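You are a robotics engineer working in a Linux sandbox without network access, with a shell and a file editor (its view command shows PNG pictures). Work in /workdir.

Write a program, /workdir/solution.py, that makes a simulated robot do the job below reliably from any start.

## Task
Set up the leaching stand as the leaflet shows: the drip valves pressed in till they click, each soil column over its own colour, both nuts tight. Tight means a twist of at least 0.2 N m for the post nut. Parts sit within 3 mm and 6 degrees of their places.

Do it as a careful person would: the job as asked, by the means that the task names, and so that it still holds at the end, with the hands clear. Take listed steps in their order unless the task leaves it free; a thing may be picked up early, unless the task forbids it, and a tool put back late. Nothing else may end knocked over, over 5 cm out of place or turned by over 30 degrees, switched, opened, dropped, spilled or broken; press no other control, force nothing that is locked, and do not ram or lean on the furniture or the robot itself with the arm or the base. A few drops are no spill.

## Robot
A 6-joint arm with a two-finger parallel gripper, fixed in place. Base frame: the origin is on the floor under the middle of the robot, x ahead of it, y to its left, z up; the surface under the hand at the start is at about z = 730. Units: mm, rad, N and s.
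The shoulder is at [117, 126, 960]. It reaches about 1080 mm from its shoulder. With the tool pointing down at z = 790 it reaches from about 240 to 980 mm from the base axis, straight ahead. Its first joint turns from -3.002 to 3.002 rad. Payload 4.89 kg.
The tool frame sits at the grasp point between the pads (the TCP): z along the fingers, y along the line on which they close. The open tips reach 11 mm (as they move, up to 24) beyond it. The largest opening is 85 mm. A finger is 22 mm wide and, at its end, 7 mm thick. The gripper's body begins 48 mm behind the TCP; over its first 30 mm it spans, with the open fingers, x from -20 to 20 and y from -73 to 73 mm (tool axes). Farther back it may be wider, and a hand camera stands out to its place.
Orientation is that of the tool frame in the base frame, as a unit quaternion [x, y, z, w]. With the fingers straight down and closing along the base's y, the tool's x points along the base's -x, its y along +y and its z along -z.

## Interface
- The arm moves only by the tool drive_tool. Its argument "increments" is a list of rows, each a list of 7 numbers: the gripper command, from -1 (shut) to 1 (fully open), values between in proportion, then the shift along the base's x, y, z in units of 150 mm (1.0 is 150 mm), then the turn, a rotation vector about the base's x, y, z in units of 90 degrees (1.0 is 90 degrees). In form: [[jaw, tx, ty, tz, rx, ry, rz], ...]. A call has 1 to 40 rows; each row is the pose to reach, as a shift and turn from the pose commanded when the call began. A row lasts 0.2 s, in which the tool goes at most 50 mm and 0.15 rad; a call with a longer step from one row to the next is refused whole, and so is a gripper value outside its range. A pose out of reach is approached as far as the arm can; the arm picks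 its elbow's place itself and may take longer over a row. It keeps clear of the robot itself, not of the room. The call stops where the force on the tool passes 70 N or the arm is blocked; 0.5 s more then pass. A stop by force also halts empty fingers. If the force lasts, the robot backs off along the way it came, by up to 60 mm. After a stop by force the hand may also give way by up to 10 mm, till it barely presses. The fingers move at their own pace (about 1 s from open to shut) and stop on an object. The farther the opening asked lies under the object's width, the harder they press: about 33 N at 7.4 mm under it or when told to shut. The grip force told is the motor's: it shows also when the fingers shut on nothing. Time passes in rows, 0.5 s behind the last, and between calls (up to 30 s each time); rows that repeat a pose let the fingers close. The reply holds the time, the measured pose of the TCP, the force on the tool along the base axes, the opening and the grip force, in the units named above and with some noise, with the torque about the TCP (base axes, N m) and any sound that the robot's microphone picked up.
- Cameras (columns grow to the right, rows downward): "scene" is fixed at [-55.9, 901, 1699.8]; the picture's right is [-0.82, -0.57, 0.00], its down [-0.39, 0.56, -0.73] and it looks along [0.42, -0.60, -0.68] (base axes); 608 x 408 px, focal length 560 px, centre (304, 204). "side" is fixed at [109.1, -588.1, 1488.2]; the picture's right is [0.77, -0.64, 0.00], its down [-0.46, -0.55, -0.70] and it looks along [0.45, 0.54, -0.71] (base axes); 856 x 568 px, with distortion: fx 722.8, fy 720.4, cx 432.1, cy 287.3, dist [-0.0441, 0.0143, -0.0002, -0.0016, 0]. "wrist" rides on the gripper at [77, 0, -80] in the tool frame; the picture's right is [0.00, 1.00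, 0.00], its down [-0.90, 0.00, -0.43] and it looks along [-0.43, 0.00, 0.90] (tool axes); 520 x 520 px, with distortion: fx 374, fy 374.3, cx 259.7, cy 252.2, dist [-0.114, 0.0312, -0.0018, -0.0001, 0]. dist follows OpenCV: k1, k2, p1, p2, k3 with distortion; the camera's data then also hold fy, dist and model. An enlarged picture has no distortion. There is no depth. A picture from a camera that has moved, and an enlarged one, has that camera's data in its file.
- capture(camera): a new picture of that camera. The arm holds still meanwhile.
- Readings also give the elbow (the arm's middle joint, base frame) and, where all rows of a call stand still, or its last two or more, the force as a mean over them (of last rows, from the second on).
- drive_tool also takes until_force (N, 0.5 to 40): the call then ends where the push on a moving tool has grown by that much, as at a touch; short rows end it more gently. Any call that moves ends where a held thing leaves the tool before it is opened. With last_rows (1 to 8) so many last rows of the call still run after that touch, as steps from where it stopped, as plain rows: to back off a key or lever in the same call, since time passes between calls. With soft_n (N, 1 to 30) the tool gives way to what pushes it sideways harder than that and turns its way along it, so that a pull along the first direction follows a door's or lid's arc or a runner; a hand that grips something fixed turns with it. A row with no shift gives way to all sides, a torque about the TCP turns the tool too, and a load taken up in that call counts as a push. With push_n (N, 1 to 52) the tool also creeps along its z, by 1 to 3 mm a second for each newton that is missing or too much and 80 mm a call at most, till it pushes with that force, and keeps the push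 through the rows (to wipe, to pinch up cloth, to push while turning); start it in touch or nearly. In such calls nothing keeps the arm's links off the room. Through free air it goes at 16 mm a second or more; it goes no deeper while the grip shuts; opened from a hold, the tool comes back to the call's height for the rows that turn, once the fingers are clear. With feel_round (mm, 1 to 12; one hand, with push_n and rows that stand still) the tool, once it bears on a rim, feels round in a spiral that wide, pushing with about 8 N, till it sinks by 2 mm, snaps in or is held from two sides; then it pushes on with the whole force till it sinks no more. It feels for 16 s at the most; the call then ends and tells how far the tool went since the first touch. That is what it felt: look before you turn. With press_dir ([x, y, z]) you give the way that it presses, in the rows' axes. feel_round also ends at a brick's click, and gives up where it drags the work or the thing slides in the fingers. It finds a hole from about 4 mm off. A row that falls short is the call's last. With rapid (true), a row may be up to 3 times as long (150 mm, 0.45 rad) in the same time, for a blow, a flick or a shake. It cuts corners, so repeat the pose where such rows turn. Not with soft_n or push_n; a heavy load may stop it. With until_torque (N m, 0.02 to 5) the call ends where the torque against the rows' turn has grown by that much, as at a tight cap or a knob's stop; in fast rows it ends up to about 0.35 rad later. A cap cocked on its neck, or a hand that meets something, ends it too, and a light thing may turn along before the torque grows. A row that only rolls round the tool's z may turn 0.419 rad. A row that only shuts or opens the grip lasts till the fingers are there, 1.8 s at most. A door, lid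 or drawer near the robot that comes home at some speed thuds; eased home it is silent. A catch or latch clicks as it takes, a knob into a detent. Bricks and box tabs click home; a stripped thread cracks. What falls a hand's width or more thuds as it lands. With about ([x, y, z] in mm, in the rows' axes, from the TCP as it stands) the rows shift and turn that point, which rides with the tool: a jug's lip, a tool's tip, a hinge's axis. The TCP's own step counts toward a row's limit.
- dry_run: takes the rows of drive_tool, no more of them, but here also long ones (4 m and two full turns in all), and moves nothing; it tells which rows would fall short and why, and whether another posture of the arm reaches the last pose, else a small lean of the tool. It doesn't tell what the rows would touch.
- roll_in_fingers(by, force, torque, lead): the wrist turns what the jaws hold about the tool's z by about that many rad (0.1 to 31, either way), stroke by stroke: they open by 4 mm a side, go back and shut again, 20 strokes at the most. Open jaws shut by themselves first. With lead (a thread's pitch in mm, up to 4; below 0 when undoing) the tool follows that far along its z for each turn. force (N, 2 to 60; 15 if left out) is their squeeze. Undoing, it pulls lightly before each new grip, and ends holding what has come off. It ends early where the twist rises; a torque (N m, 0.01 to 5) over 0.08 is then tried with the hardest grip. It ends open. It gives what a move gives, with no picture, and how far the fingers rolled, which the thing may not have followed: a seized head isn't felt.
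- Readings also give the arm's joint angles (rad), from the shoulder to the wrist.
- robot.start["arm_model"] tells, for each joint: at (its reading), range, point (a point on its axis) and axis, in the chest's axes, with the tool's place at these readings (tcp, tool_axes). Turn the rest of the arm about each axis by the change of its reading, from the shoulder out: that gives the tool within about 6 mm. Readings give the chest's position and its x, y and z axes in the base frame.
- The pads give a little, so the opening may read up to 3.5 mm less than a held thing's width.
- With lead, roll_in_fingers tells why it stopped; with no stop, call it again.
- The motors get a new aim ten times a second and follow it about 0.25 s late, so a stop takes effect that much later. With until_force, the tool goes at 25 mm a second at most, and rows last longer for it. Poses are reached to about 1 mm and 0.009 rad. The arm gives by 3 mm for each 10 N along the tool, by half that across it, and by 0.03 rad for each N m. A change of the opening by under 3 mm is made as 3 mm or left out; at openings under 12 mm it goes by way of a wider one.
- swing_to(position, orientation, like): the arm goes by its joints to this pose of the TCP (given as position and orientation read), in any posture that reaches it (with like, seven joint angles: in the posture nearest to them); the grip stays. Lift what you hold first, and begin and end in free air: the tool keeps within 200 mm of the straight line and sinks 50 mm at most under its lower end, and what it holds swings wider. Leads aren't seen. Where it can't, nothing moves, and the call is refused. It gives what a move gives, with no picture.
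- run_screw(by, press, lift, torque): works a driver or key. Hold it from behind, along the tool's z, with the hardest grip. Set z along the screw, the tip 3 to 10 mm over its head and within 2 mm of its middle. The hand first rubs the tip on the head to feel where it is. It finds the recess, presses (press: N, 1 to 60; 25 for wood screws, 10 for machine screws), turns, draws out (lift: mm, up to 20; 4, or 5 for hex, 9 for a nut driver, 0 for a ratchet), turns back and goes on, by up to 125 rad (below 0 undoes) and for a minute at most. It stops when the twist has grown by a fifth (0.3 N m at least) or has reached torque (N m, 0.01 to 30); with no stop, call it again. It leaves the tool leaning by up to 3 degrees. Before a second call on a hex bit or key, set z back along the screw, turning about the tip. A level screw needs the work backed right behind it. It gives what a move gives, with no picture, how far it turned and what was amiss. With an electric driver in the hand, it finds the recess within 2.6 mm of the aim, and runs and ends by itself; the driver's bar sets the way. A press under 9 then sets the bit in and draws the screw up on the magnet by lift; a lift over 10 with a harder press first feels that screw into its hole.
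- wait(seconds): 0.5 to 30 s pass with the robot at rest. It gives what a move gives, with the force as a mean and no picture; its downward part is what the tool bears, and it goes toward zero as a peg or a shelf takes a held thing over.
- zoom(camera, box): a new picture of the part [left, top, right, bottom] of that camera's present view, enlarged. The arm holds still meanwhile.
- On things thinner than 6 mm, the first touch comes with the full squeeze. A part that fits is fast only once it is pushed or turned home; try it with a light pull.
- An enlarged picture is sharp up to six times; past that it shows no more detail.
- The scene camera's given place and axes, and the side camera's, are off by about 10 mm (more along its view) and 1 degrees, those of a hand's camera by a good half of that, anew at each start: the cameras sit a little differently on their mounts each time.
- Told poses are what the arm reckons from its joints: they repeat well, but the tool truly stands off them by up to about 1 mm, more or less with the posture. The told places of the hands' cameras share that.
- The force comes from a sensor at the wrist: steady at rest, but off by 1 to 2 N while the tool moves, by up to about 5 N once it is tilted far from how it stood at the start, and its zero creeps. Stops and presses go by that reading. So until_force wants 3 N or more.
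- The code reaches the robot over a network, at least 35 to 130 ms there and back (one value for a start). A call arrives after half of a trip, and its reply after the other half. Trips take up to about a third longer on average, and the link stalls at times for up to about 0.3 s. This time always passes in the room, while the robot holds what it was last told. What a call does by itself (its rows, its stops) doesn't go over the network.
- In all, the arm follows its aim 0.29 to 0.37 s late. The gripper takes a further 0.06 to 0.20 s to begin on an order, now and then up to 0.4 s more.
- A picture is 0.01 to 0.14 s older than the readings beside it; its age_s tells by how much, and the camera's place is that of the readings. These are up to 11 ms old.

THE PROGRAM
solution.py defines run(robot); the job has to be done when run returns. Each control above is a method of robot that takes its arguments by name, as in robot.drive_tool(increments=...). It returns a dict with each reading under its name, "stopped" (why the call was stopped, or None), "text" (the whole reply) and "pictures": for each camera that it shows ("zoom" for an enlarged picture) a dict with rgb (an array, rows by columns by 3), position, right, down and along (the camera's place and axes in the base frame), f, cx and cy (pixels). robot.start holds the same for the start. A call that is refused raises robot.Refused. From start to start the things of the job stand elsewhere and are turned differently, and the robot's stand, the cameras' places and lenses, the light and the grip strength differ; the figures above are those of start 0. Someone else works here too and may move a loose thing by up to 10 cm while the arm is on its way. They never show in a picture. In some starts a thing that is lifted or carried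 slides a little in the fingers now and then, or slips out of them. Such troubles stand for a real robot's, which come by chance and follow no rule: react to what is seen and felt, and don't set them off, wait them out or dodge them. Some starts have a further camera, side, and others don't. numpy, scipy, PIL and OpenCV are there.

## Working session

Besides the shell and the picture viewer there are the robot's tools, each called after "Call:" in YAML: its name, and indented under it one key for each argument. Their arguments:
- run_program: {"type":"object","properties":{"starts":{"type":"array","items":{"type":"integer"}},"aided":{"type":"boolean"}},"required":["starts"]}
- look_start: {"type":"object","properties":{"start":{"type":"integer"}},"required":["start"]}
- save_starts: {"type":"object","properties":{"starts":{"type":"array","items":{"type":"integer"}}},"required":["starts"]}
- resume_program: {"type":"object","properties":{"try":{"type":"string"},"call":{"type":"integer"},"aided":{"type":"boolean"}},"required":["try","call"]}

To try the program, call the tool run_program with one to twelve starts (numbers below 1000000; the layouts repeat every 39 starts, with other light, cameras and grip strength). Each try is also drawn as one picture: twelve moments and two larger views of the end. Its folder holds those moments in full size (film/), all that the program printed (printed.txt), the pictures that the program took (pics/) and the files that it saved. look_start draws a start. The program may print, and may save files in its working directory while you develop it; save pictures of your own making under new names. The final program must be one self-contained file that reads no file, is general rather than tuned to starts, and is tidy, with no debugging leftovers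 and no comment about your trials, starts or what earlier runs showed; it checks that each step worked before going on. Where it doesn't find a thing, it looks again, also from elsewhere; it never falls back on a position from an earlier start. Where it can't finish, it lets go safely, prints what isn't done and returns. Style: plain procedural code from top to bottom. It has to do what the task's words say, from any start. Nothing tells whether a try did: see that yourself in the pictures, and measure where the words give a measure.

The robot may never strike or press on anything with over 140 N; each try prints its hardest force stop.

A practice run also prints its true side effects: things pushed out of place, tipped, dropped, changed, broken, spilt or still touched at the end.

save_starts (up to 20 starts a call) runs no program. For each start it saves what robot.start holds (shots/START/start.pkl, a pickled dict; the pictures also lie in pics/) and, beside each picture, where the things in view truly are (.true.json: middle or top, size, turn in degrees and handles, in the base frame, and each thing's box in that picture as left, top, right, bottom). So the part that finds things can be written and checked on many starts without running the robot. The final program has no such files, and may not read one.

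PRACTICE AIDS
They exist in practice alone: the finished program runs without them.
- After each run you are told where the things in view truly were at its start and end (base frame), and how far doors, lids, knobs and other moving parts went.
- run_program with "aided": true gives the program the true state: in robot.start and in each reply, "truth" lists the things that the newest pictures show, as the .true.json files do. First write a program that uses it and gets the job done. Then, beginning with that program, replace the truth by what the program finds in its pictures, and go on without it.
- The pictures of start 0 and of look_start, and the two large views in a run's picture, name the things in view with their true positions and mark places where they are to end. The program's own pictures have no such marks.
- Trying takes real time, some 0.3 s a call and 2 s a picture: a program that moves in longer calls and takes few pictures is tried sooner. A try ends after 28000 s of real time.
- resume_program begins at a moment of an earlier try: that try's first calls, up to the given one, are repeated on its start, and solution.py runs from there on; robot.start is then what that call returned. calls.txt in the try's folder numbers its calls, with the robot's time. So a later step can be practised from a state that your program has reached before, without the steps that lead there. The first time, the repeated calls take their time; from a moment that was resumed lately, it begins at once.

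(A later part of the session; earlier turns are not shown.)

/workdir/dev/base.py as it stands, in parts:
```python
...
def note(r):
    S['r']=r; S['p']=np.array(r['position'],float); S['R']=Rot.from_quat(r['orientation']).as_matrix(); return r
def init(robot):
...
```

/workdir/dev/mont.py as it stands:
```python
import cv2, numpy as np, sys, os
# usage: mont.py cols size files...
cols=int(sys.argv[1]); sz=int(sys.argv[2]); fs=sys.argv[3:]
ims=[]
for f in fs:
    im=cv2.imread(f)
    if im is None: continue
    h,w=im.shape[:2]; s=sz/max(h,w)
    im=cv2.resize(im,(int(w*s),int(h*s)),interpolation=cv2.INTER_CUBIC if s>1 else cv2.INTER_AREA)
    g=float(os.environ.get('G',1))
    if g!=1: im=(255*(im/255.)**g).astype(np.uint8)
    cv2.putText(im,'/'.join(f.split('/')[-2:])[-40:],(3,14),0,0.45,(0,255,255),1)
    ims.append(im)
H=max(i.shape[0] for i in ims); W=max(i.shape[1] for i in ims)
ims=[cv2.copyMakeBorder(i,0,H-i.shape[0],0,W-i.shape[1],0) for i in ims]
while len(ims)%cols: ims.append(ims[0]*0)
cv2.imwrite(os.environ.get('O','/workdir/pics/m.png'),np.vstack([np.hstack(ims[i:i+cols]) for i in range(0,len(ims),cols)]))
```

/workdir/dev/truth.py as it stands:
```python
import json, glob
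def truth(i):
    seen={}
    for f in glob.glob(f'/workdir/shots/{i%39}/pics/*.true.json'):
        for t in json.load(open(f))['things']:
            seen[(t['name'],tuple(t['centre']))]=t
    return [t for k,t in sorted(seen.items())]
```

```bash
cd /workdir; mkdir -p data; for s in 0 6 8 11 22 25; do cp runs/007_start$s/views.pkl data/v$s.pkl; done; cat > dev/ortho.py <<'EOF'
import pickle,sys,numpy as np,cv2
def proj(v,P):
    d=P-v['position']; z=d@v['along']; return np.stack([v['cx']+v['f']*(d@v['right'])/z, v['cy']+v['f']*(d@v['down'])/z],-1)
def ortho(V,s=0.8):
    X,Y=np.meshgrid(np.arange(1020,330,-1/s),np.arange(620,-560,-1/s),indexing='ij'); P=np.stack([X,Y,0*X+745],-1)
    best=np.full(X.shape,1e9); out=np.zeros(X.shape+(3,),np.uint8)
    for v in V:
        uv=proj(v,P).astype(np.float32); d=np.linalg.norm((P-v['position'])[...,:2],axis=-1)
        ok=(uv.min(-1)>1)&(uv.max(-1)<518)&(d<best)
        im=cv2.remap(v['rgb'],uv[...,0],uv[...,1],cv2.INTER_LINEAR); out[ok]=im[ok]; best[ok]=d[ok]
    return out[:,:,::-1].copy()
if __name__=='__main__':
    ims=[]
    for s in sys.argv[1:]:
        im=ortho([v for v in pickle.load(open(f'/workdir/data/v{s}.pkl','rb')) if v['name']=='survey']); cv2.putText(im,s,(5,25),0,1,(0,255,255),2); ims.append(im)
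    if len(ims)%2: ims.append(ims[0]*0)
    cv2.imwrite('/workdir/pics/m.png',np.vstack([np.hstack(ims[i:i+2]) for i in range(0,len(ims),2)]))
EOF
python3 dev/ortho.py 0 6 8 11 22 25; cd runs/007_start0; G=0.5 O=/workdir/pics/m2.png python3 ../../dev/mont.py 2 856 gf85.png gf50.png gf30.png gf0.png gs30.png gall.png
```

```text
(no output)
```

View /workdir/pics/m.png

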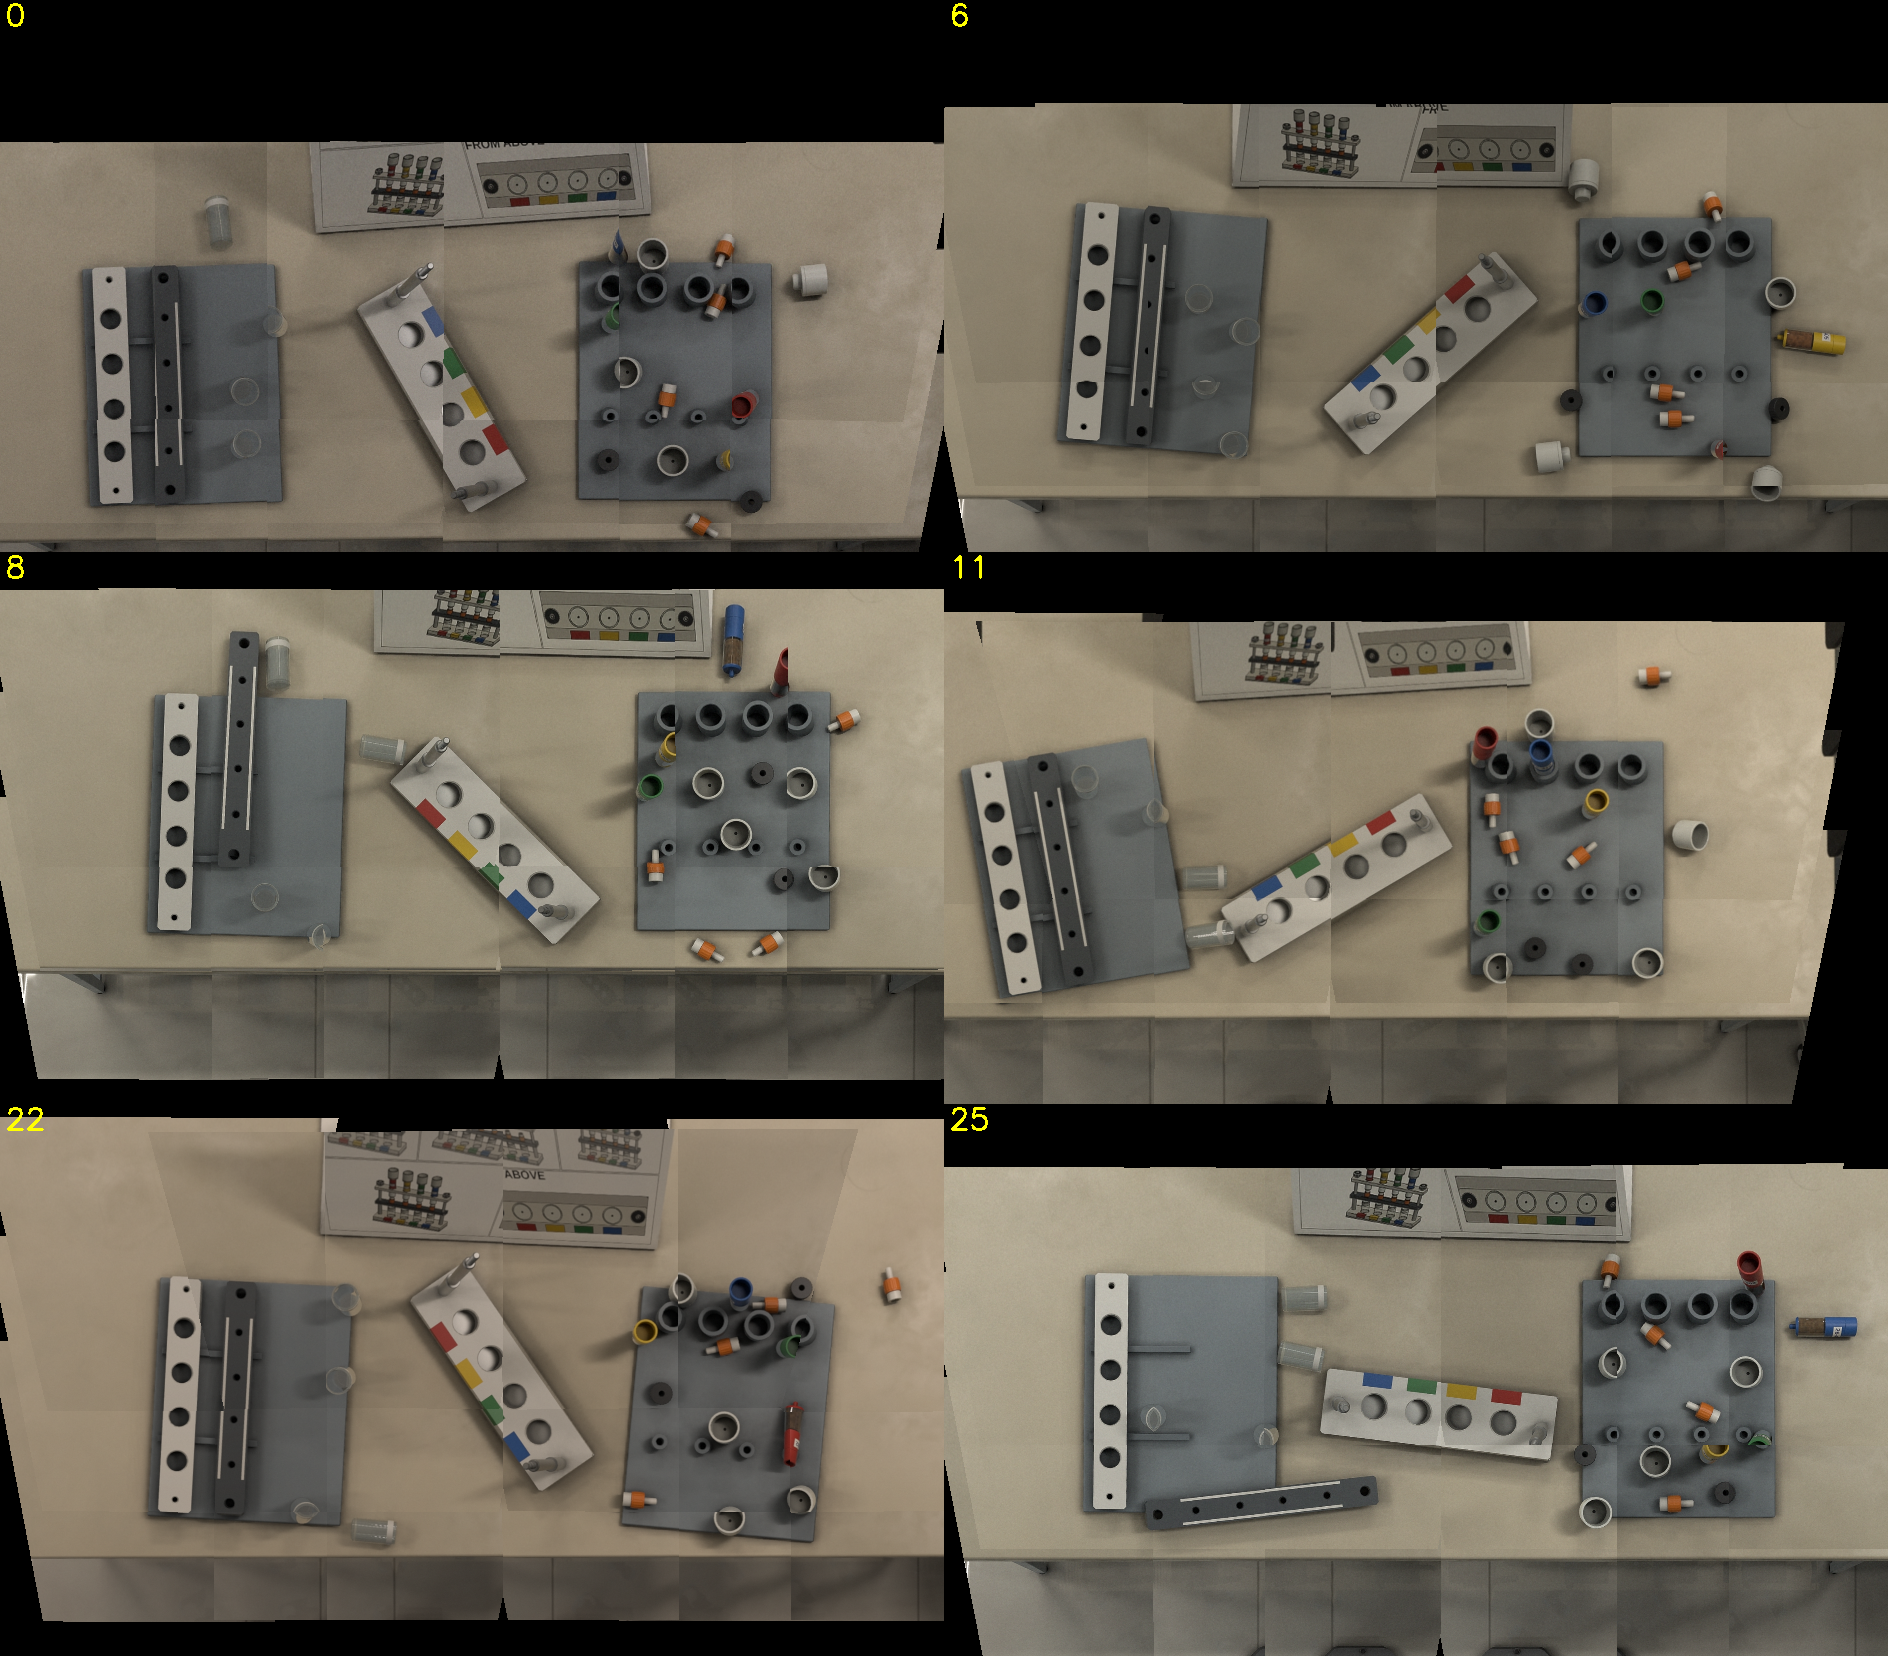

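View /workdir/pics/m2.png

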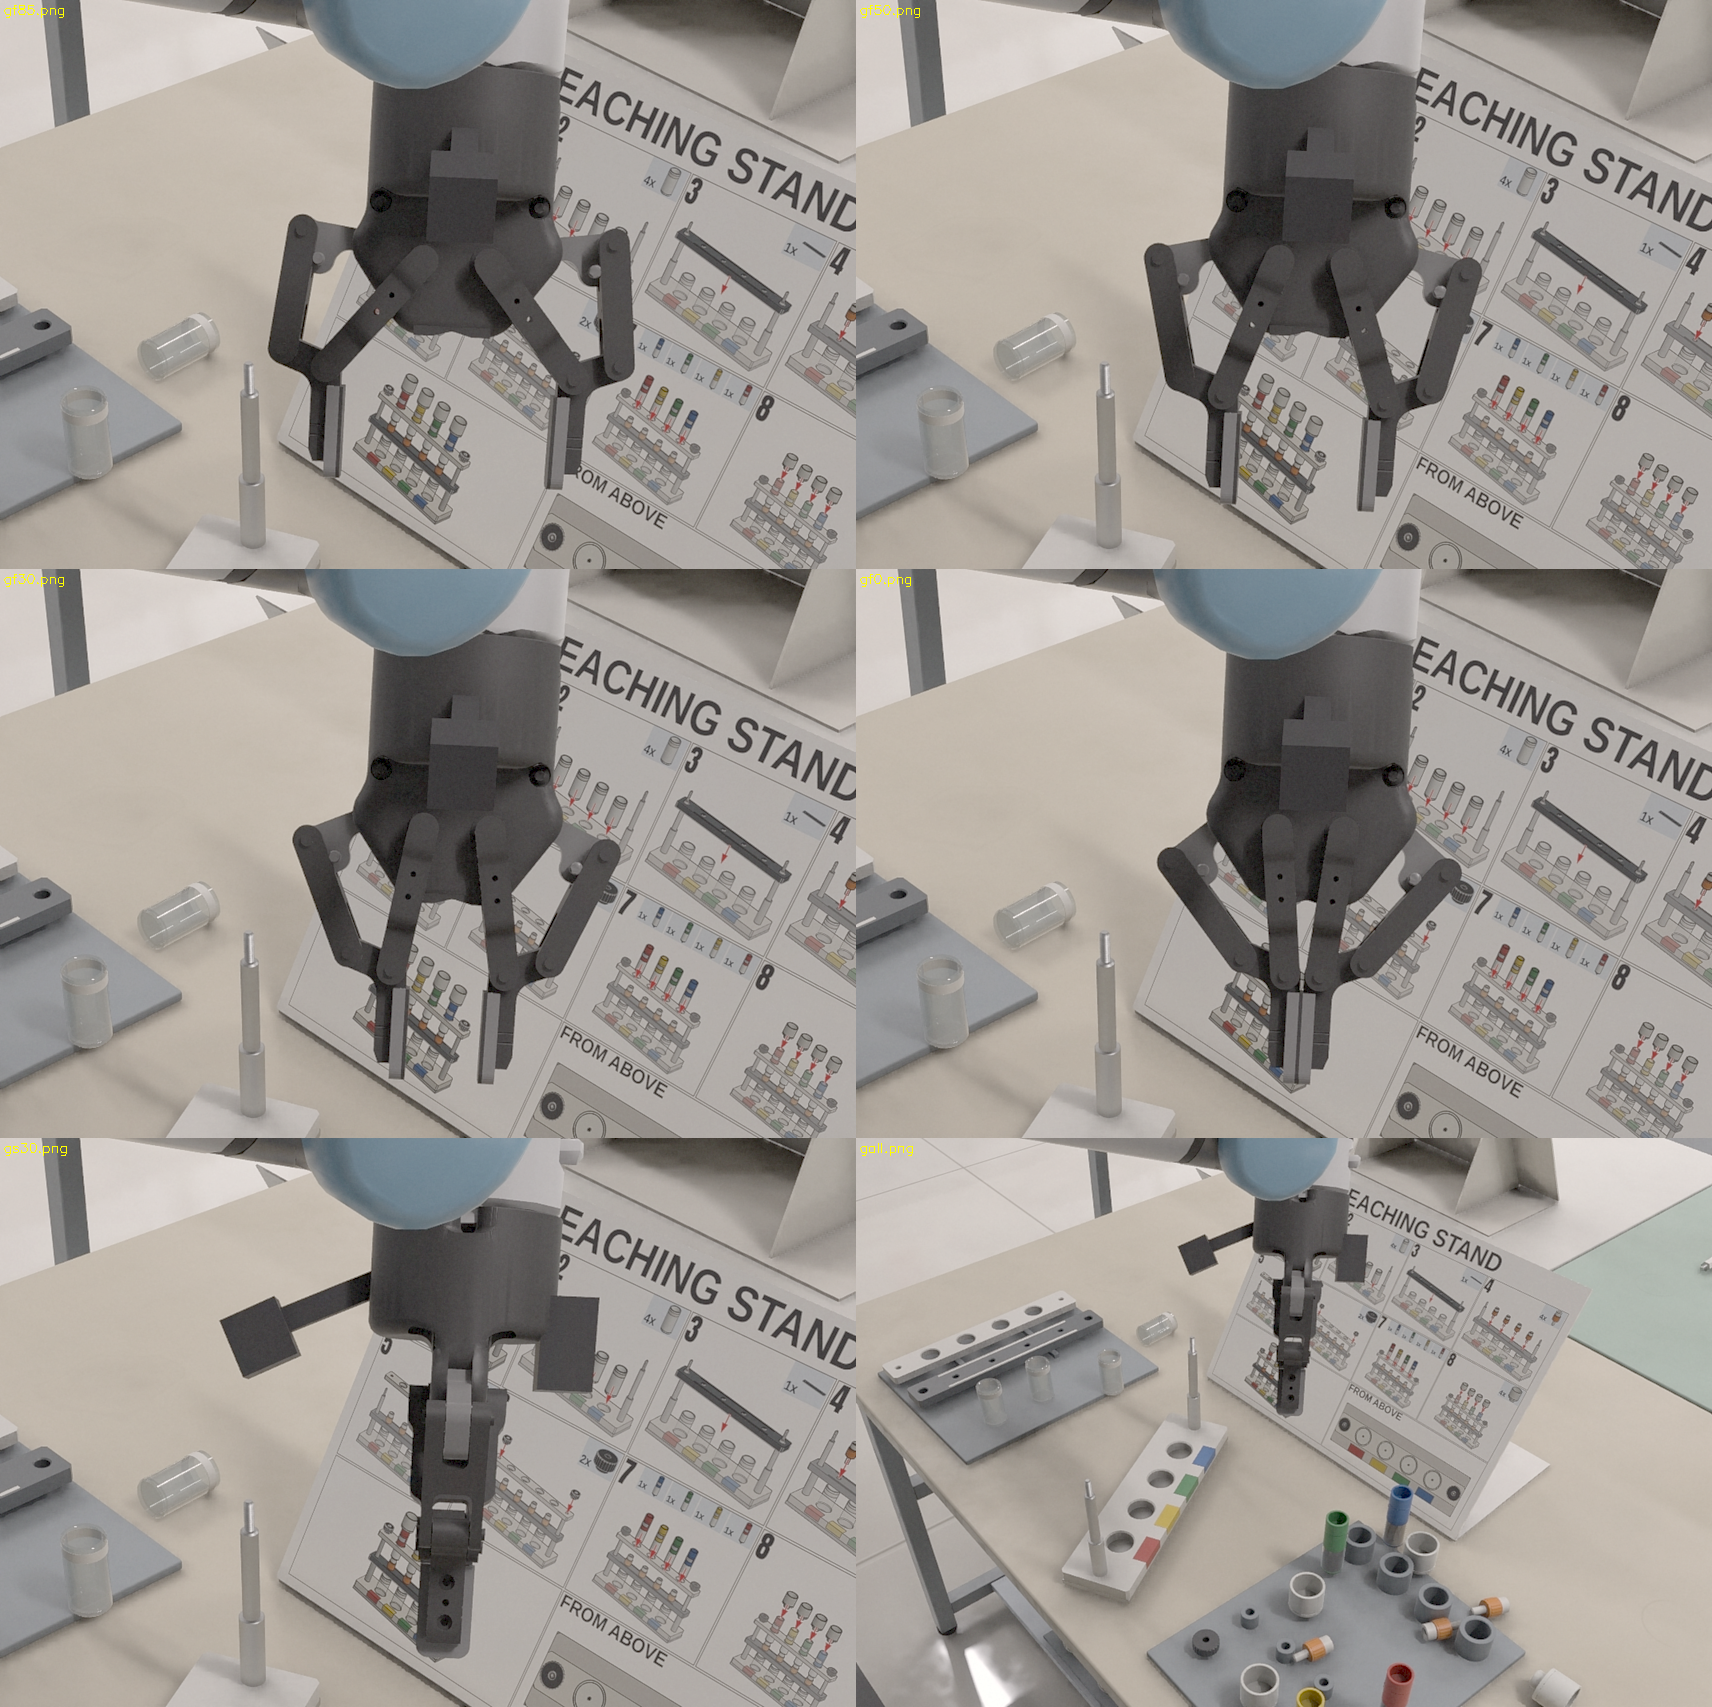

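```bash
cd /workdir; mkdir -p src
cat > src/a_shapes.py <<'EOF'
"""Sets up the soil leaching stand: vials, valve bar, drip valves, guide bar, nuts, columns, cups.

Everything is found with the wrist camera, by fitting the outlines of known shapes to picture edges.
A thing is a dict with its kind, its place p and its axes R; lengths are in mm, angles in rad.
"""
import cv2
import numpy as np
from scipy.spatial.transform import Rotation

# ---------------------------------------------------------------- geometry

X, Y, Z = np.eye(3)
DOWN = np.diag([-1.0, 1.0, -1.0])
DEG = np.pi / 180


def spin(vector):
    return cv2.Rodrigues(np.asarray(vector, float))[0]


def spin_of(R):
    return Rotation.from_matrix(R).as_rotvec()


def length(v):
    return np.linalg.norm(v, axis=-1)


def unit(v):
    return v / np.maximum(length(v), 1e-9)[..., None]


def axes_along(axis):
    """Axes whose z is the given direction and whose y is level."""
    axis = unit(np.asarray(axis, float))
    side = unit(np.cross(Z, axis)) if abs(axis[2]) < 0.99999 else Y
    return np.column_stack([np.cross(side, axis), side, axis])


def tilt_of(R):
    return np.arccos(np.clip(R[2, 2], -1, 1))


def thing_at(kind, p, R=np.eye(3)):
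    return {"kind": kind, "shape": SHAPES[kind], "p": np.array(p, float), "R": np.array(R, float)}


def to_world(thing, points):
    return np.asarray(points, float) @ thing["R"].T + thing["p"]


def to_local(thing, points):
    return (np.asarray(points, float) - thing["p"]) @ thing["R"]


# ---------------------------------------------------------------- shapes

def rectangle(x0, x1, y0, y1, z, corner=0.0):
    return [(x0 + corner, y, z, x1 - corner, y, z) for y in (y0, y1)] + \
           [(x, y0 + corner, z, x, y1 - corner, z) for x in (x0, x1)]


def circle(x, y, r, z, step):
    angle = np.linspace(0, 2 * np.pi, max(12, int(2 * np.pi * r / step)), endpoint=False)
    out = np.column_stack([np.cos(angle), np.sin(angle), 0 * angle])
    return out * r + (x, y, z), np.cross(Z, out)


def make_shape(rods=(), boxes=(), rings=(), lines=(), step=2.5):
    """Solid upright rods (x, y, r, z0, z1) and boxes (x0, x1, y0, y1, z0, z1), with their visible edges:
    rings (x, y, r, z) and lines (from, to)."""
    edges = [(np.zeros((0, 3)), np.zeros((0, 3)))] + [circle(*ring, min(step, 2.5)) for ring in rings]
    for a, b in np.reshape(lines, (-1, 2, 3)):
        count = max(2, int(length(b - a) / step))
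        edges.append((a + np.outer((np.arange(count) + 0.5) / count, b - a), np.tile(unit(b - a), (count, 1))))
    flanks = [(x, y, z, r, side) for x, y, r, z0, z1 in rods for side in (-1, 1)
              for z in np.linspace(z0 + 1.6, z1 - 1.6, max(2, int((z1 - z0) / min(step, 2.5))))]
    return {"rods": np.reshape(rods, (-1, 5)).astype(float), "boxes": np.reshape(boxes, (-1, 3, 2)).astype(float),
            "points": np.vstack([e[0] for e in edges]), "tangents": np.vstack([e[1] for e in edges]),
            "flanks": np.reshape(flanks, (-1, 5))}


def turned_shape(steps, rings):
    """A round part, standing on its origin, from steps (r, z0, z1) and rings (r, z)."""
    return make_shape(rods=[(0, 0, *s) for s in steps], rings=[(0, 0, *r) for r in rings], step=2.0)


EOF
cat > src/c_fit.py <<'EOF'
# ---------------------------------------------------------------- outlines and their fit to pictures

def blocked(shape, points, eye, grow):
    """Which points, given in the shape's axes, the shape hides from the eye."""
    ray = (eye - points)[:, None, :] + 1e-9
    start = points[:, None, :]
    hidden = np.zeros(len(points), bool)
    rods, boxes = shape["rods"], shape["boxes"]
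    if len(rods):
        off = start[..., :2] - rods[:, :2]
        a = (ray[..., :2] ** 2).sum(-1)
        b = (off * ray[..., :2]).sum(-1)
        disc = b * b - a * ((off ** 2).sum(-1) - (rods[:, 2] + grow) ** 2)
        root = np.sqrt(np.maximum(disc, 0))
        low = (rods[:, 3] - grow - start[..., 2]) / ray[..., 2]
        high = (rods[:, 4] + grow - start[..., 2]) / ray[..., 2]
        enter = np.maximum(np.maximum((-b - root) / a, np.minimum(low, high)), 0)
        leave = np.minimum(np.minimum((-b + root) / a, np.maximum(low, high)), 1)
        hidden |= ((disc > 0) & (enter < leave)).any(1)
    if len(boxes):
        low = (boxes[..., 0] - grow - start) / ray
        high = (boxes[..., 1] + grow - start) / ray
        enter = np.maximum(np.minimum(low, high).max(-1), 0)
        hidden |= (enter < np.minimum(np.maximum(low, high).min(-1), 1)).any(1)
    return hidden


def outline(thing, eye, others=()):
    """Points and tangents of the edges of a thing that can be seen from the eye."""
    shape, near = thing["shape"], to_local(thing, eye)
    flanks = shape["flanks"]
    towards = near[:2] - flanks[:, :2]
    angle = np.arctan2(towards[:, 1], towards[:, 0])
    angle += flanks[:, 4] * np.arccos(np.minimum(1, flanks[:, 3] / np.maximum(length(towards), 1e-6)))
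    sides = flanks[:, :3] + flanks[:, 3:4] * np.column_stack([np.cos(angle), np.sin(angle), 0 * angle])
    points = np.vstack([shape["points"], sides])
    tangents = np.vstack([shape["tangents"], np.tile(Z, (len(sides), 1))])
    seen = ~blocked(shape, points, near, -0.12)
    points, tangents = to_world(thing, points[seen]), tangents[seen] @ thing["R"].T
    for other in others:
        seen = ~blocked(other["shape"], to_local(other, points), to_local(other, eye), other.get("veil", 0.6))
        points, tangents = points[seen], tangents[seen]
    return points, tangents


def project(view, points):
    """Pixels and depths of points."""
    local = (points - view["eye"]) @ view["axes"]
    depth = np.maximum(local[..., 2], 1.0)
    return local[..., :2] * (view["f"] / depth)[..., None] + view["centre"], depth


def in_picture(view, pixels, border=3):
    height, width = view["rgb"].shape[:2]
    return ((pixels >= border) & (pixels <= (width - 1 - border, height - 1 - border))).all(-1)


def ray_to_height(view, pixels, z):
    pixels = np.asarray(pixels, float)
    ray = np.concatenate([(pixels - view["centre"]) / view["f"], np.ones_like(pixels[..., :1])], -1) @ view["axes"].T
    return view["eye"] + ray * ((z - view["eye"][2]) / ray[..., 2])[..., None]


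def sample(image, pixels):
    pixels = np.asarray(pixels, np.float32)
    flat = pixels.reshape(len(pixels), -1, 2)
    values = cv2.remap(image, flat, None, cv2.INTER_LINEAR, borderMode=cv2.BORDER_REPLICATE)
    return values.reshape(pixels.shape[:-1] + image.shape[2:])


def mount_camera(view, error):
    """Sets the view's true place from the told one and the mount's error (shift and turn, camera axes)."""
    view["eye"] = view["told_eye"] + view["told_axes"] @ error[:3]
    view["axes"] = view["told_axes"] @ spin(error[3:])


def make_view(picture, error):
    """A picture with its camera; its tones are log brightness, red against green and yellow against blue."""
    u, _, vt = np.linalg.svd(np.column_stack([picture["right"], picture["down"], picture["along"]]))
    view = {"rgb": picture["rgb"], "f": picture["f"], "centre": np.array([picture["cx"], picture["cy"]]),
            "told_eye": np.array(picture["position"], float), "told_axes": u @ vt, "veils": []}
    mount_camera(view, error)
    logs = np.log(cv2.GaussianBlur(view["rgb"].astype(np.float32), (0, 0), 0.8) + 14)
    view["tones"] = logs @ np.array([[0.33, 0.8, 0.5], [0.34, -0.8, 0.5], [0.33, 0, -1.0]], np.float32)
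    steps = length(view["tones"][::4, 2:] - view["tones"][::4, :-2]) / 2
    view["grain"] = max(0.002, float(np.median(steps)))
    return view


def edges_near(view, points, tangents, reach):
    """Scans the picture across an outline, so many mm to either side. Gives the scanned points, the direction
    in space that is across the outline, and the offsets (mm) and strengths (0 to 1) of the edges met."""
    pixels, depth = project(view, points)
    along = project(view, points + tangents)[0] - pixels
    scale = view["f"] / depth
    weight = np.minimum(length(along) / scale, 1)
    keep = in_picture(view, pixels) & (weight > 0.1)
    if keep.sum() < 4:
        return None
    points, pixels, along, scale, weight = points[keep], pixels[keep], unit(along[keep]), scale[keep], weight[keep]
    normal = along[:, ::-1] * (1, -1)
    stride = max(1.0, reach * np.median(scale) / 16)
    half = int(reach * np.median(scale) / stride) + 3
    line = pixels[:, None] + (np.arange(-half, half + 1) * stride)[:, None] * normal[:, None]
    spread = max(1.2, 0.4 * np.median(scale))
    lanes = [sample(view["tones"], line + k * spread * along[:, None]) for k in (-1, 0, 1)]
    profile = sum(lanes) / 3
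    across = length(profile[:, 2:] - profile[:, :-2]) / 2
    lengthwise = length(lanes[2] - lanes[0])[:, 2:-2] / (2 * spread) * stride
    before, here, after = across[:, :-2], across[:, 1:-1], across[:, 2:]
    clean = np.maximum(here - 1.5 * np.maximum(lengthwise - view["grain"], 0) - 0.8 * view["grain"], 0)
    strength = ((here > before) & (here >= after)) * clean / (clean + 2 * view["grain"])
    fine = np.clip(0.5 * (before - after) / np.minimum(before - 2 * here + after, -1e-9), -0.5, 0.5)
    offsets = (np.arange(2 - half, half - 1) + fine) * (stride / scale)[:, None]
    slope = (pixels - view["centre"]) / view["f"]
    direction = np.column_stack([normal, -(normal * slope).sum(1)]) @ view["axes"].T
    return {"points": points, "direction": direction, "offsets": offsets, "strength": strength,
            "weight": weight, "pixel": 1 / scale}


def scan(thing, views, others, reach):
    """The edges near the thing's outline, for each view that shows it."""
    found = []
    for view in views:
        edges = edges_near(view, *outline(thing, view["eye"], list(others) + view["veils"]), reach)
        if edges is not None:
            found.append((view, edges))
    return found


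def match(edges, moved, tolerance):
    """For each outline point, once moved across by so much: its best edge's offset, and how well that agrees."""
    width = np.hypot(tolerance, 0.7 * edges["pixel"])[:, None]
    merit = edges["strength"] * np.exp(-0.5 * ((edges["offsets"] - moved[:, None]) / width) ** 2)
    rows, best = np.arange(len(merit)), merit.argmax(1)
    return edges["offsets"][rows, best], merit[rows, best]


def solve_step(scans, slopes, reach, stiffness, strayed):
    """The change of the unknowns that best lays the outlines on edges; slopes tell how each moves the points."""
    change = np.zeros(len(stiffness))
    for tolerance in reach * np.array([0.6, 0.45, 0.33, 0.25, 0.18]):
        normal, pull = np.diag(stiffness), -stiffness * strayed
        for (_, edges), slope in zip(scans, slopes):
            offset, merit = match(edges, slope @ change, tolerance)
            weight = merit * edges["weight"] / (0.3 + edges["pixel"] ** 2 + tolerance ** 2)
            normal = normal + slope.T @ (slope * weight[:, None])
            pull = pull + slope.T @ (weight * offset)
        change = np.linalg.solve(normal, pull)
    return change


def rigid_slopes(edges, pivot, axes):
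    direction = edges["direction"]
    return np.hstack([direction @ axes, np.cross(edges["points"] - pivot, direction) @ axes])


def support(thing, views, others=()):
    """How much of the thing's visible outline lies on edges, from 0 to 1."""
    got, total = 0.0, 4.0
    for _, edges in scan(thing, views, others, 1.0):
        got += match(edges, 0 * edges["weight"], 0.4)[1] @ edges["weight"]
        total += edges["weight"].sum()
    return got / total


def fit(thing, views, others=(), reaches=(5, 3, 1.5), play=(20, 20, 20, 0.5, 0.5, 0.5), axes=np.eye(3), pivot=None):
    """A copy of the thing, moved onto the edges in the views. Play is how far it may well be off:
    shifts along, then turns about, the given axes."""
    thing = dict(thing)
    pivot = middle(thing) if pivot is None else pivot
    strayed = np.zeros(6)
    for reach in reaches:
        scans = scan(thing, views, others, reach)
        slopes = [rigid_slopes(edges, pivot, axes) for _, edges in scans]
        change = solve_step(scans, slopes, reach, 1 / np.square(play), strayed)
        strayed += change
        shift, turn = axes @ change[:3], spin(axes @ change[3:])
        thing["p"], thing["R"] = pivot + shift + turn @ (thing["p"] - pivot), turn @ thing["R"]
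        pivot = pivot + shift
    thing["support"] = support(thing, views, others)
    return thing


def calibrate(stand, views):
    """Fits the stand and the error of the camera's mount together; gives both."""
    stand, error = dict(stand), np.zeros(6)
    play = np.array([30, 30, 30, 1e-4, 1e-4, 0.3, 6, 6, 6, 0.012, 0.012, 0.012])
    for reach in (14, 10, 7, 4, 2.5, 1.5, 1.2):
        scans = scan(stand, views, (), reach)
        slopes = [np.hstack([rigid_slopes(edges, stand["p"], np.eye(3)),
                             -rigid_slopes(edges, view["eye"], view["axes"])]) for view, edges in scans]
        change = solve_step(scans, slopes, reach, 1 / play ** 2, np.r_[np.zeros(6), error])
        stand["p"], stand["R"] = stand["p"] + change[:3], spin(change[5] * Z) @ stand["R"]
        error += change[6:]
        for view in views:
            mount_camera(view, error)
    stand["support"] = support(stand, views)
    return stand, error


EOF
cat > dev/tri.py <<'EOF'
import pickle,numpy as np,cv2,sys
# rectified side profile of an upright thing: plane through its axis facing the camera
def prof(f,c,half,z0,z1,s=8):
    v=pickle.load(open(f,'rb')); d=np.array([*c,0])-v['position']; d[2]=0; d/=np.linalg.norm(d); r=np.cross(d,[0,0,1])
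    A,B=np.meshgrid(np.arange(-half,half,1/s),np.arange(z1,z0,-1/s)); P=np.array([*c,0])+A[...,None]*r+B[...,None]*[0,0,1]
    D=P-v['position']; z=D@v['along']
    im=cv2.remap(v['rgb'],(v['cx']+v['f']*(D@v['right'])/z).astype('f'),(v['cy']+v['f']*(D@v['down'])/z).astype('f'),cv2.INTER_CUBIC)[:,:,::-1].copy()
    return im
EOF
python3 - <<'EOF'
import pickle,numpy as np,cv2
from scipy.optimize import least_squares
from scipy.spatial.transform import Rotation as Rot
# first estimate of stand patch geometry and hand-eye from colour patch centroids
for s in (0,6,8,11,22,25):
    V=[v for v in pickle.load(open(f'/workdir/data/v{s}.pkl','rb')) if v['name']=='cal']
    print(s,len(V),[np.median(v['rgb'].reshape(-1,3),0).astype(int).tolist() for v in V[:3]])
    if s==0: cv2.imwrite('/workdir/pics/m.png',np.vstack([np.hstack([v['rgb'] for v in V[:3]]),np.hstack([v['rgb'] for v in V[-3:]])])[:,:,::-1])
EOF
```

```text
0 5 [[129, 118, 102], [122, 112, 97], [113, 103, 88]]
6 6 [[130, 120, 100], [118, 111, 93], [125, 115, 96]]
8 6 [[132, 124, 103], [133, 126, 106], [140, 131, 110]]
11 6 [[151, 138, 114], [138, 129, 106], [144, 133, 110]]
22 6 [[126, 113, 94], [130, 118, 99], [124, 111, 93]]
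25 6 [[141, 132, 113], [146, 140, 121], [139, 131, 113]]
```

View /workdir/pics/m.png

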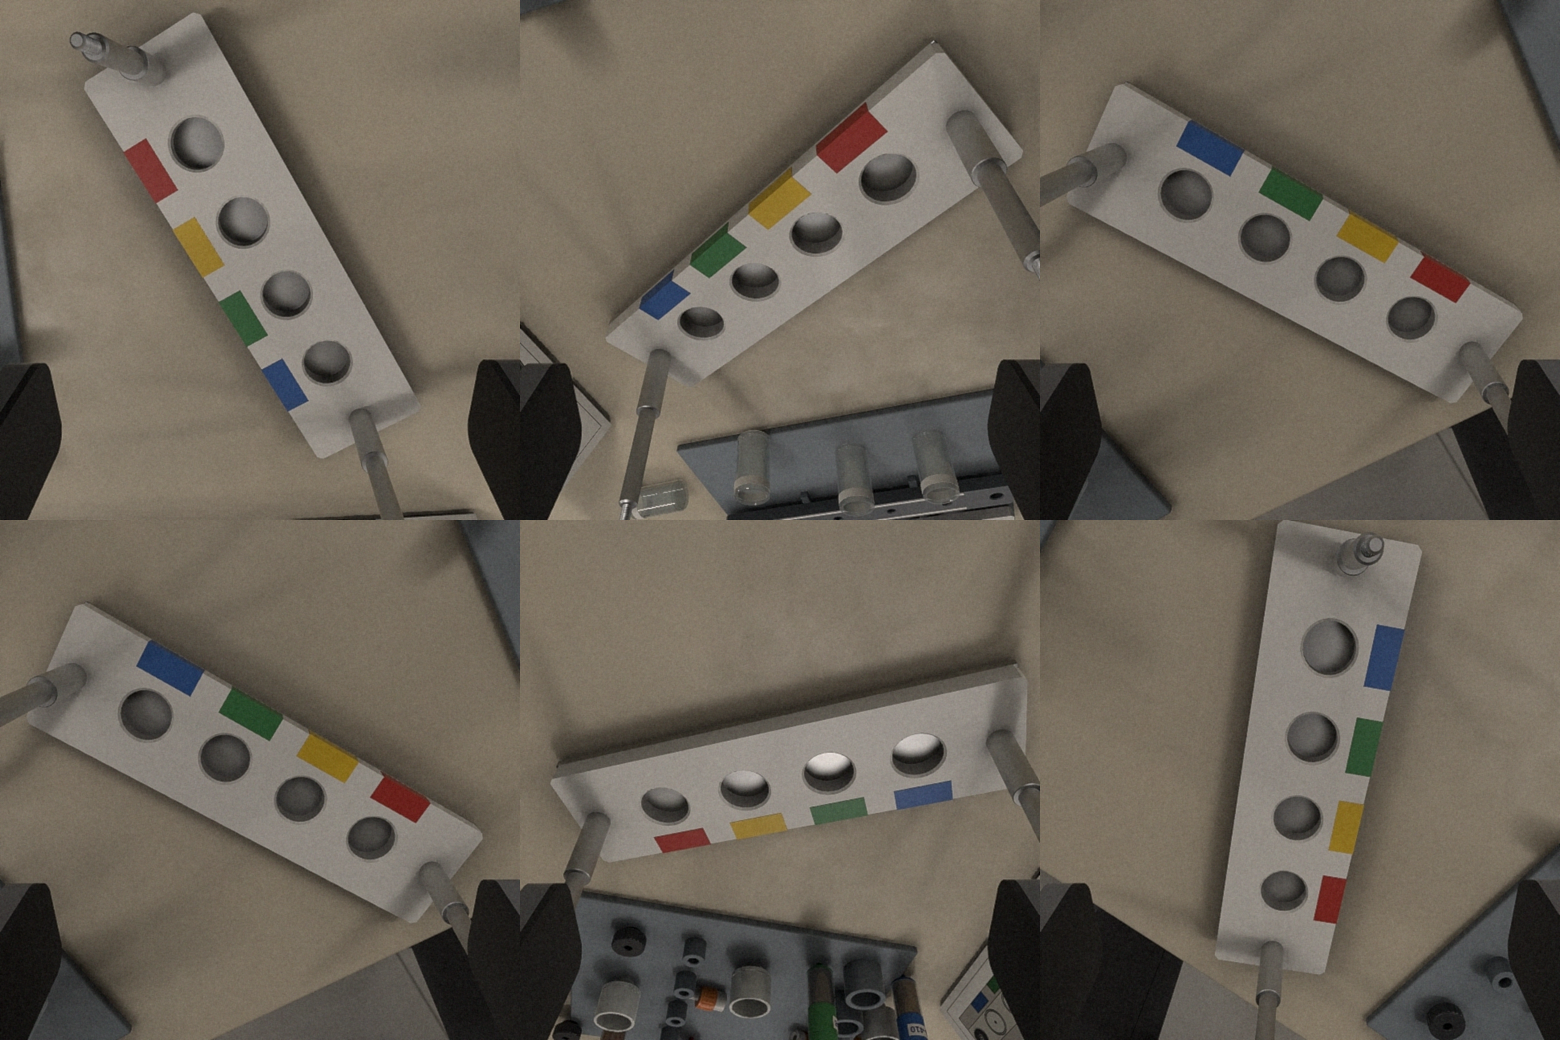

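```bash
cd /workdir; cat > src/b_kit.py <<'EOF'
TABLE = 730.0
MAT = 8.0
COLOURS = ("red", "yellow", "green", "blue")
STATIONS = (-82.5, -27.5, 27.5, 82.5)
POSTS = (-130.0, 130.0)
DECK, SOCKET_FLOOR, VALVE_SHOULDER, GUIDE_SHOULDER, POST_TOP = 16.0, 6.0, 68.0, 132.0, 155.0

SHAPES = {
    "stand": make_shape(
        boxes=[(-145, 145, -40, 40, 0, DECK)],
        rods=[(x, 0, *step) for x in POSTS
              for step in ((8, DECK, VALVE_SHOULDER), (6, VALVE_SHOULDER, GUIDE_SHOULDER), (3.7, GUIDE_SHOULDER, POST_TOP))],
        rings=[(x, 0, 16.7, DECK) for x in STATIONS],
        lines=rectangle(-145, 145, -40, 40, DECK, 5)
        + [line for x in STATIONS for line in rectangle(x - 18, x + 18, -40, -24, DECK, 1)[1:]]),
    "vial": turned_shape([(15, 1.5, 55)], [(15, 1.5), (15, 44), (15, 51), (15, 55)]),
    "valve": turned_shape([(4, 0, 16), (10, 16, 32), (8.5, 32, 42)], [(3, 0), (10, 16), (10, 32), (8.5, 42)]),
    "nut": turned_shape([(8, 0, 6), (14, 6, 16)], [(14, 6), (14, 16), (4, 16)]),
    "column": turned_shape([(3, 0, 8), (12, 8, 83)], [(3, 0), (12, 8), (12, 43), (12, 83), (10, 83)]),
    "cup": turned_shape([(9.5, 0, 10), (18, 10, 40)], [(8, 0), (18, 10), (18, 40), (16, 40)]),
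}


def middle(thing):
    rods = thing["shape"]["rods"]
    return thing["p"] + (thing["R"][:, 2] * rods[-1, 4] / 2 if len(rods) and not len(thing["shape"]["boxes"]) else 0)


EOF
cat > dev/lib.py <<'EOF'
import glob,pickle,sys,time,os
sys.path.insert(0,'/workdir/dev')
from truth import truth
exec(compile(''.join(open(f).read() for f in sorted(glob.glob('/workdir/src/*.py'))),'/workdir/dev/all.py','exec'))
open('/workdir/dev/all.py','w').write(''.join(open(f).read() for f in sorted(glob.glob('/workdir/src/*.py'))))
np.set_printoptions(precision=2,suppress=True,linewidth=170)
def overlay(view,things,s=1,others=(),g=0.7,crop=None,size=480):
    im=(255*(view['rgb'][:,:,::-1]/255.)**g).astype(np.uint8)
    o=np.zeros(2)
    if crop is not None:
        c,d=project(view,crop[0]); h=crop[1]*view['f']/d; s=size/(2*h); o=c-h
        im=cv2.warpAffine(im,np.array([[s,0,-o[0]*s],[0,s,-o[1]*s]]),(size,size),flags=cv2.INTER_CUBIC)
    else:
        im=cv2.warpAffine(im,np.array([[s,0,0],[0,s,0.]]),(int(im.shape[1]*s),int(im.shape[0]*s)),flags=cv2.INTER_CUBIC)
    for t in things:
        P,_=outline(t,view['eye'],[x for x in others if x is not t]+view['veils'])
        for u in (project(view,P)[0]-o)*s:
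            if abs(u).max()<5000: cv2.circle(im,(int(u[0]*16),int(u[1]*16)),12,(255,0,255),-1,cv2.LINE_AA,4)
    return im
def tile(ims,cols,out='/workdir/pics/m.png'):
    ims=list(ims)
    while len(ims)%cols: ims.append(ims[0]*0)
    cv2.imwrite(out,np.vstack([np.hstack(ims[i:i+cols]) for i in range(0,len(ims),cols)]))
def gradient_on(thing,shape,views,others=()):
    t=dict(thing,shape=shape); tot=[]
    for v in views:
        P,T=outline(t,v['eye'],[dict(thing,veil=-1.0)]+list(others))
        if len(P)<3: continue
        u,d=project(v,P); a=unit(project(v,P+T)[0]-u); n=a[:,::-1]*(1,-1); k=in_picture(v,u)
        if k.sum()<3: continue
        g=length(sample(v['tones'],(u+.6*n)[k])-sample(v['tones'],(u-.6*n)[k]))
        tot+=list(np.sqrt(g))
    return np.mean(tot) if tot else 0
def peaks1(f,xs,n=3):
    y=np.array([f(x) for x in xs]); i=[k for k in range(1,len(xs)-1) if y[k]>y[k-1] and y[k]>=y[k+1]]
    return [(round(float(xs[k]),2),round(float(y[k]),2)) for k in sorted(i,key=lambda k:-y[k])[:n]]
def peaks2(f,xs,ys,n=4):
    M=np.array([[f(x,y) for y in ys] for x in xs],np.float32); D=cv2.dilate(M,np.ones((3,3)))
    return [(round(float(xs[i]),2),round(float(ys[j]),2),round(float(M[i,j]),2)) for i,j in sorted(zip(*np.nonzero(M>=D)),key=lambda k:-M[k])[:n]]
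EOF
cat > dev/t1.py <<'EOF'
from lib import *
for s in (0,6,8,11,22,25):
    A=pickle.load(open(f'/workdir/data/v{s}.pkl','rb'))
    V=[make_view(v,np.zeros(6)) for v in A if v['name']=='cal']
    t=[t for t in truth(s) if 'stand' in t['name']][0]
    st=thing_at('stand',[*t['centre'][:2],730],spin(t['yaw']*DEG*Z))
    t0=time.time(); st,err=calibrate(st,V)
    print(s,t['centre'],t['yaw'],st['p'],spin_of(st['R'])[2]/DEG,'err',err[:3],err[3:]/DEG,round(st['support'],2),[round(v['grain'],4) for v in V],time.time()-t0)
    print('   per view',[ (fit(st,[v],reaches=(1.5,1.2),play=(5,5,5,1e-4,1e-4,.1))['p']-st['p']) for v in V])
    if s in (0,6,8):
        g=lambda **k: gradient_on(st,make_shape(**k),V)
        print(' ring',peaks2(lambda r,z:g(rings=[(x,0,r,z) for x in STATIONS]),np.arange(14.5,18,.2),np.arange(2,17.5,.5)))
        print(' patch y',peaks1(lambda y:g(lines=[(x-16,y,DECK,x+16,y,DECK) for x in STATIONS]),np.arange(-27,-21,.1),1),'w',peaks1(lambda w:g(lines=[(x+k*w,-38,DECK,x+k*w,-26,DECK) for x in STATIONS for k in(-1,1)]),np.arange(16,20,.1),1),
          'pitch',peaks1(lambda w:g(lines=[(x*w/55+k*18,-38,DECK,x*w/55+k*18,-26,DECK) for x in STATIONS for k in(-1,1)]),np.arange(54,56,.05),1))
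        for sg in (-1,1): print(' edge',peaks2(lambda y,z:g(lines=[(-140,sg*y,z,140,sg*y,z)]),np.arange(38.5,41.5,.25),np.arange(-4,18,.5),3))
        print(' post',peaks2(lambda x,r:g(rods=[(k*x,0,r,25,55) for k in(-1,1)]),np.arange(127,133,.25),np.arange(7,9,.2),1),peaks2(lambda x,r:g(rods=[(k*x,0,r,80,120) for k in(-1,1)]),np.arange(127,133,.25),np.arange(5,7,.2),1))
EOF
cd dev; python3 t1.py
```

```text
0 [531.0, 67.0, 807.0] 29.0 [530.98  67.02 735.36] 29.717497708171692 err [0.58 3.4  4.87] [ 0.28 -0.46  0.11] 0.62 [0.0081, 0.0091, 0.0093, 0.0094, 0.0091] 0.24547386169433594
   per view [array([-0.14,  0.11,  0.3 ]), array([ 0.2 , -0.  , -0.13]), array([-0.25, -0.09, -0.02]), array([0.16, 0.03, 0.04]), array([-0.15,  0.02,  0.16])]
 ring [(15.3, 15.0, 0.48), (14.5, 2.0, 0.0), (14.5, 2.5, 0.0), (14.5, 3.0, 0.0)]
 patch y [(-24.1, 0.61)] w [(17.7, 0.61)] pitch [(54.9, 0.59)]
 edge [(40.0, 16.0, 0.41), (41.25, 9.0, 0.39), (39.5, 0.0, 0.39)]
 edge [(40.75, 3.0, 0.52), (40.25, 16.0, 0.51), (39.75, 1.0, 0.48)]
 post [(131.0, 7.0, 0.33)] [(129.5, 5.2, 0.34)]
6 [578.0, 6.0, 807.0] 132.0 [578.38   5.89 736.07] 131.76442182465996 err [-2.87 -2.34  5.09] [-0.05 -0.38 -0.62] 0.66 [0.0049, 0.0057, 0.0057, 0.0055, 0.0056, 0.0048] 0.29275059700012207
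   per view [array([ 0.13, -0.25,  0.31]), array([ 0.26, -0.09, -0.05]), array([-0.14, -0.1 ,  0.02]), array([-0.05,  0.04,  0.56]), array([ 0.03, -0.25, -0.58]), array([-0.09,  0.24,  0.01])]
 ring [(15.3, 15.0, 0.5), (14.5, 2.0, 0.0), (14.5, 2.5, 0.0), (14.5, 3.0, 0.0)]
 patch y [(-24.2, 0.61)] w [(17.7, 0.59)] pitch [(54.9, 0.58)]
 edge [(40.0, 3.0, 0.42), (40.25, 16.0, 0.42), (39.75, 12.5, 0.39)]
 edge [(40.25, 16.0, 0.53), (39.0, 14.0, 0.46), (39.0, 0.0, 0.33)]
 post [(129.75, 7.8, 0.35)] [(130.0, 5.0, 0.39)]
8 [662.0, -3.0, 807.0] -134.0 [662.95  -2.28 737.23] -133.93284157084912 err [-2.51  1.51  5.07] [-0.09  0.07 -0.92] 0.65 [0.0063, 0.0067, 0.0067, 0.0061, 0.0069, 0.0066] 0.29219841957092285
   per view [array([0.26, 0.38, 0.22]), array([-0.11, -0.16,  0.53]), array([-0.16, -0.33,  0.3 ]), array([-0.18,  0.07, -0.51]), array([ 0.01, -0.26, -0.87]), array([-0.16, -0.27, -0.69])]
 ring [(15.3, 15.5, 0.46), (14.5, 2.0, 0.0), (14.5, 2.5, 0.0), (14.5, 3.0, 0.0)]
 patch y [(-24.0, 0.63)] w [(17.8, 0.61)] pitch [(54.85, 0.61)]
 edge [(40.0, 16.0, 0.5), (39.75, 1.0, 0.44), (39.0, 14.0, 0.43)]
 edge [(41.25, 6.5, 0.45), (39.75, 0.5, 0.43), (40.0, 1.5, 0.43)]
 post [(130.75, 7.2, 0.33)] [(129.25, 5.4, 0.36)]
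11 [622.0, 138.0, 807.0] 120.0 [621.56 137.78 735.7 ] 120.02915695659014 err [ 7.02  7.06 -4.02] [-0.59  0.    0.55] 0.54 [0.0057, 0.0067, 0.0066, 0.0064, 0.0071, 0.0063] 0.3077576160430908
   per view [array([-0.05, -0.06, -0.18]), array([ 0.5 ,  0.19, -0.91]), array([-0.06,  0.31,  0.31]), array([ 0.31, -0.16,  1.19]), array([0.24, 0.08, 0.39]), array([ 0.09, -0.21,  0.1 ])]
22 [675.0, -7.0, 807.0] -146.0 [675.07  -6.33 736.  ] -145.49903049189015 err [-0.24 -1.07 -2.43] [0.21 0.01 0.05] 0.61 [0.0036, 0.0038, 0.0044, 0.0037, 0.0042, 0.0038] 0.2865641117095947
   per view [array([-0.06,  0.27,  0.94]), array([0.11, 0.15, 0.23]), array([ 0.04, -0.13, -0.07]), array([-0.1 , -0.17,  0.21]), array([ 0.13, -0.2 , -0.42]), array([-0.39, -0.18,  0.56])]
25 [629.0, 0.0, 807.0] 83.0 [629.8   -0.28 736.57] 82.78670234066884 err [ 2.45 -0.03  0.25] [ 0.37 -0.67 -0.05] 0.66 [0.0066, 0.0068, 0.0072, 0.0079, 0.0081, 0.007] 0.30180835723876953
   per view [array([0.09, 0.24, 0.15]), array([-0.33,  0.06,  0.37]), array([-0.1 ,  0.19, -0.29]), array([ 0.13, -0.  , -0.41]), array([-0.19,  0.02,  0.08]), array([-0.09, -0.17,  0.03])]
```

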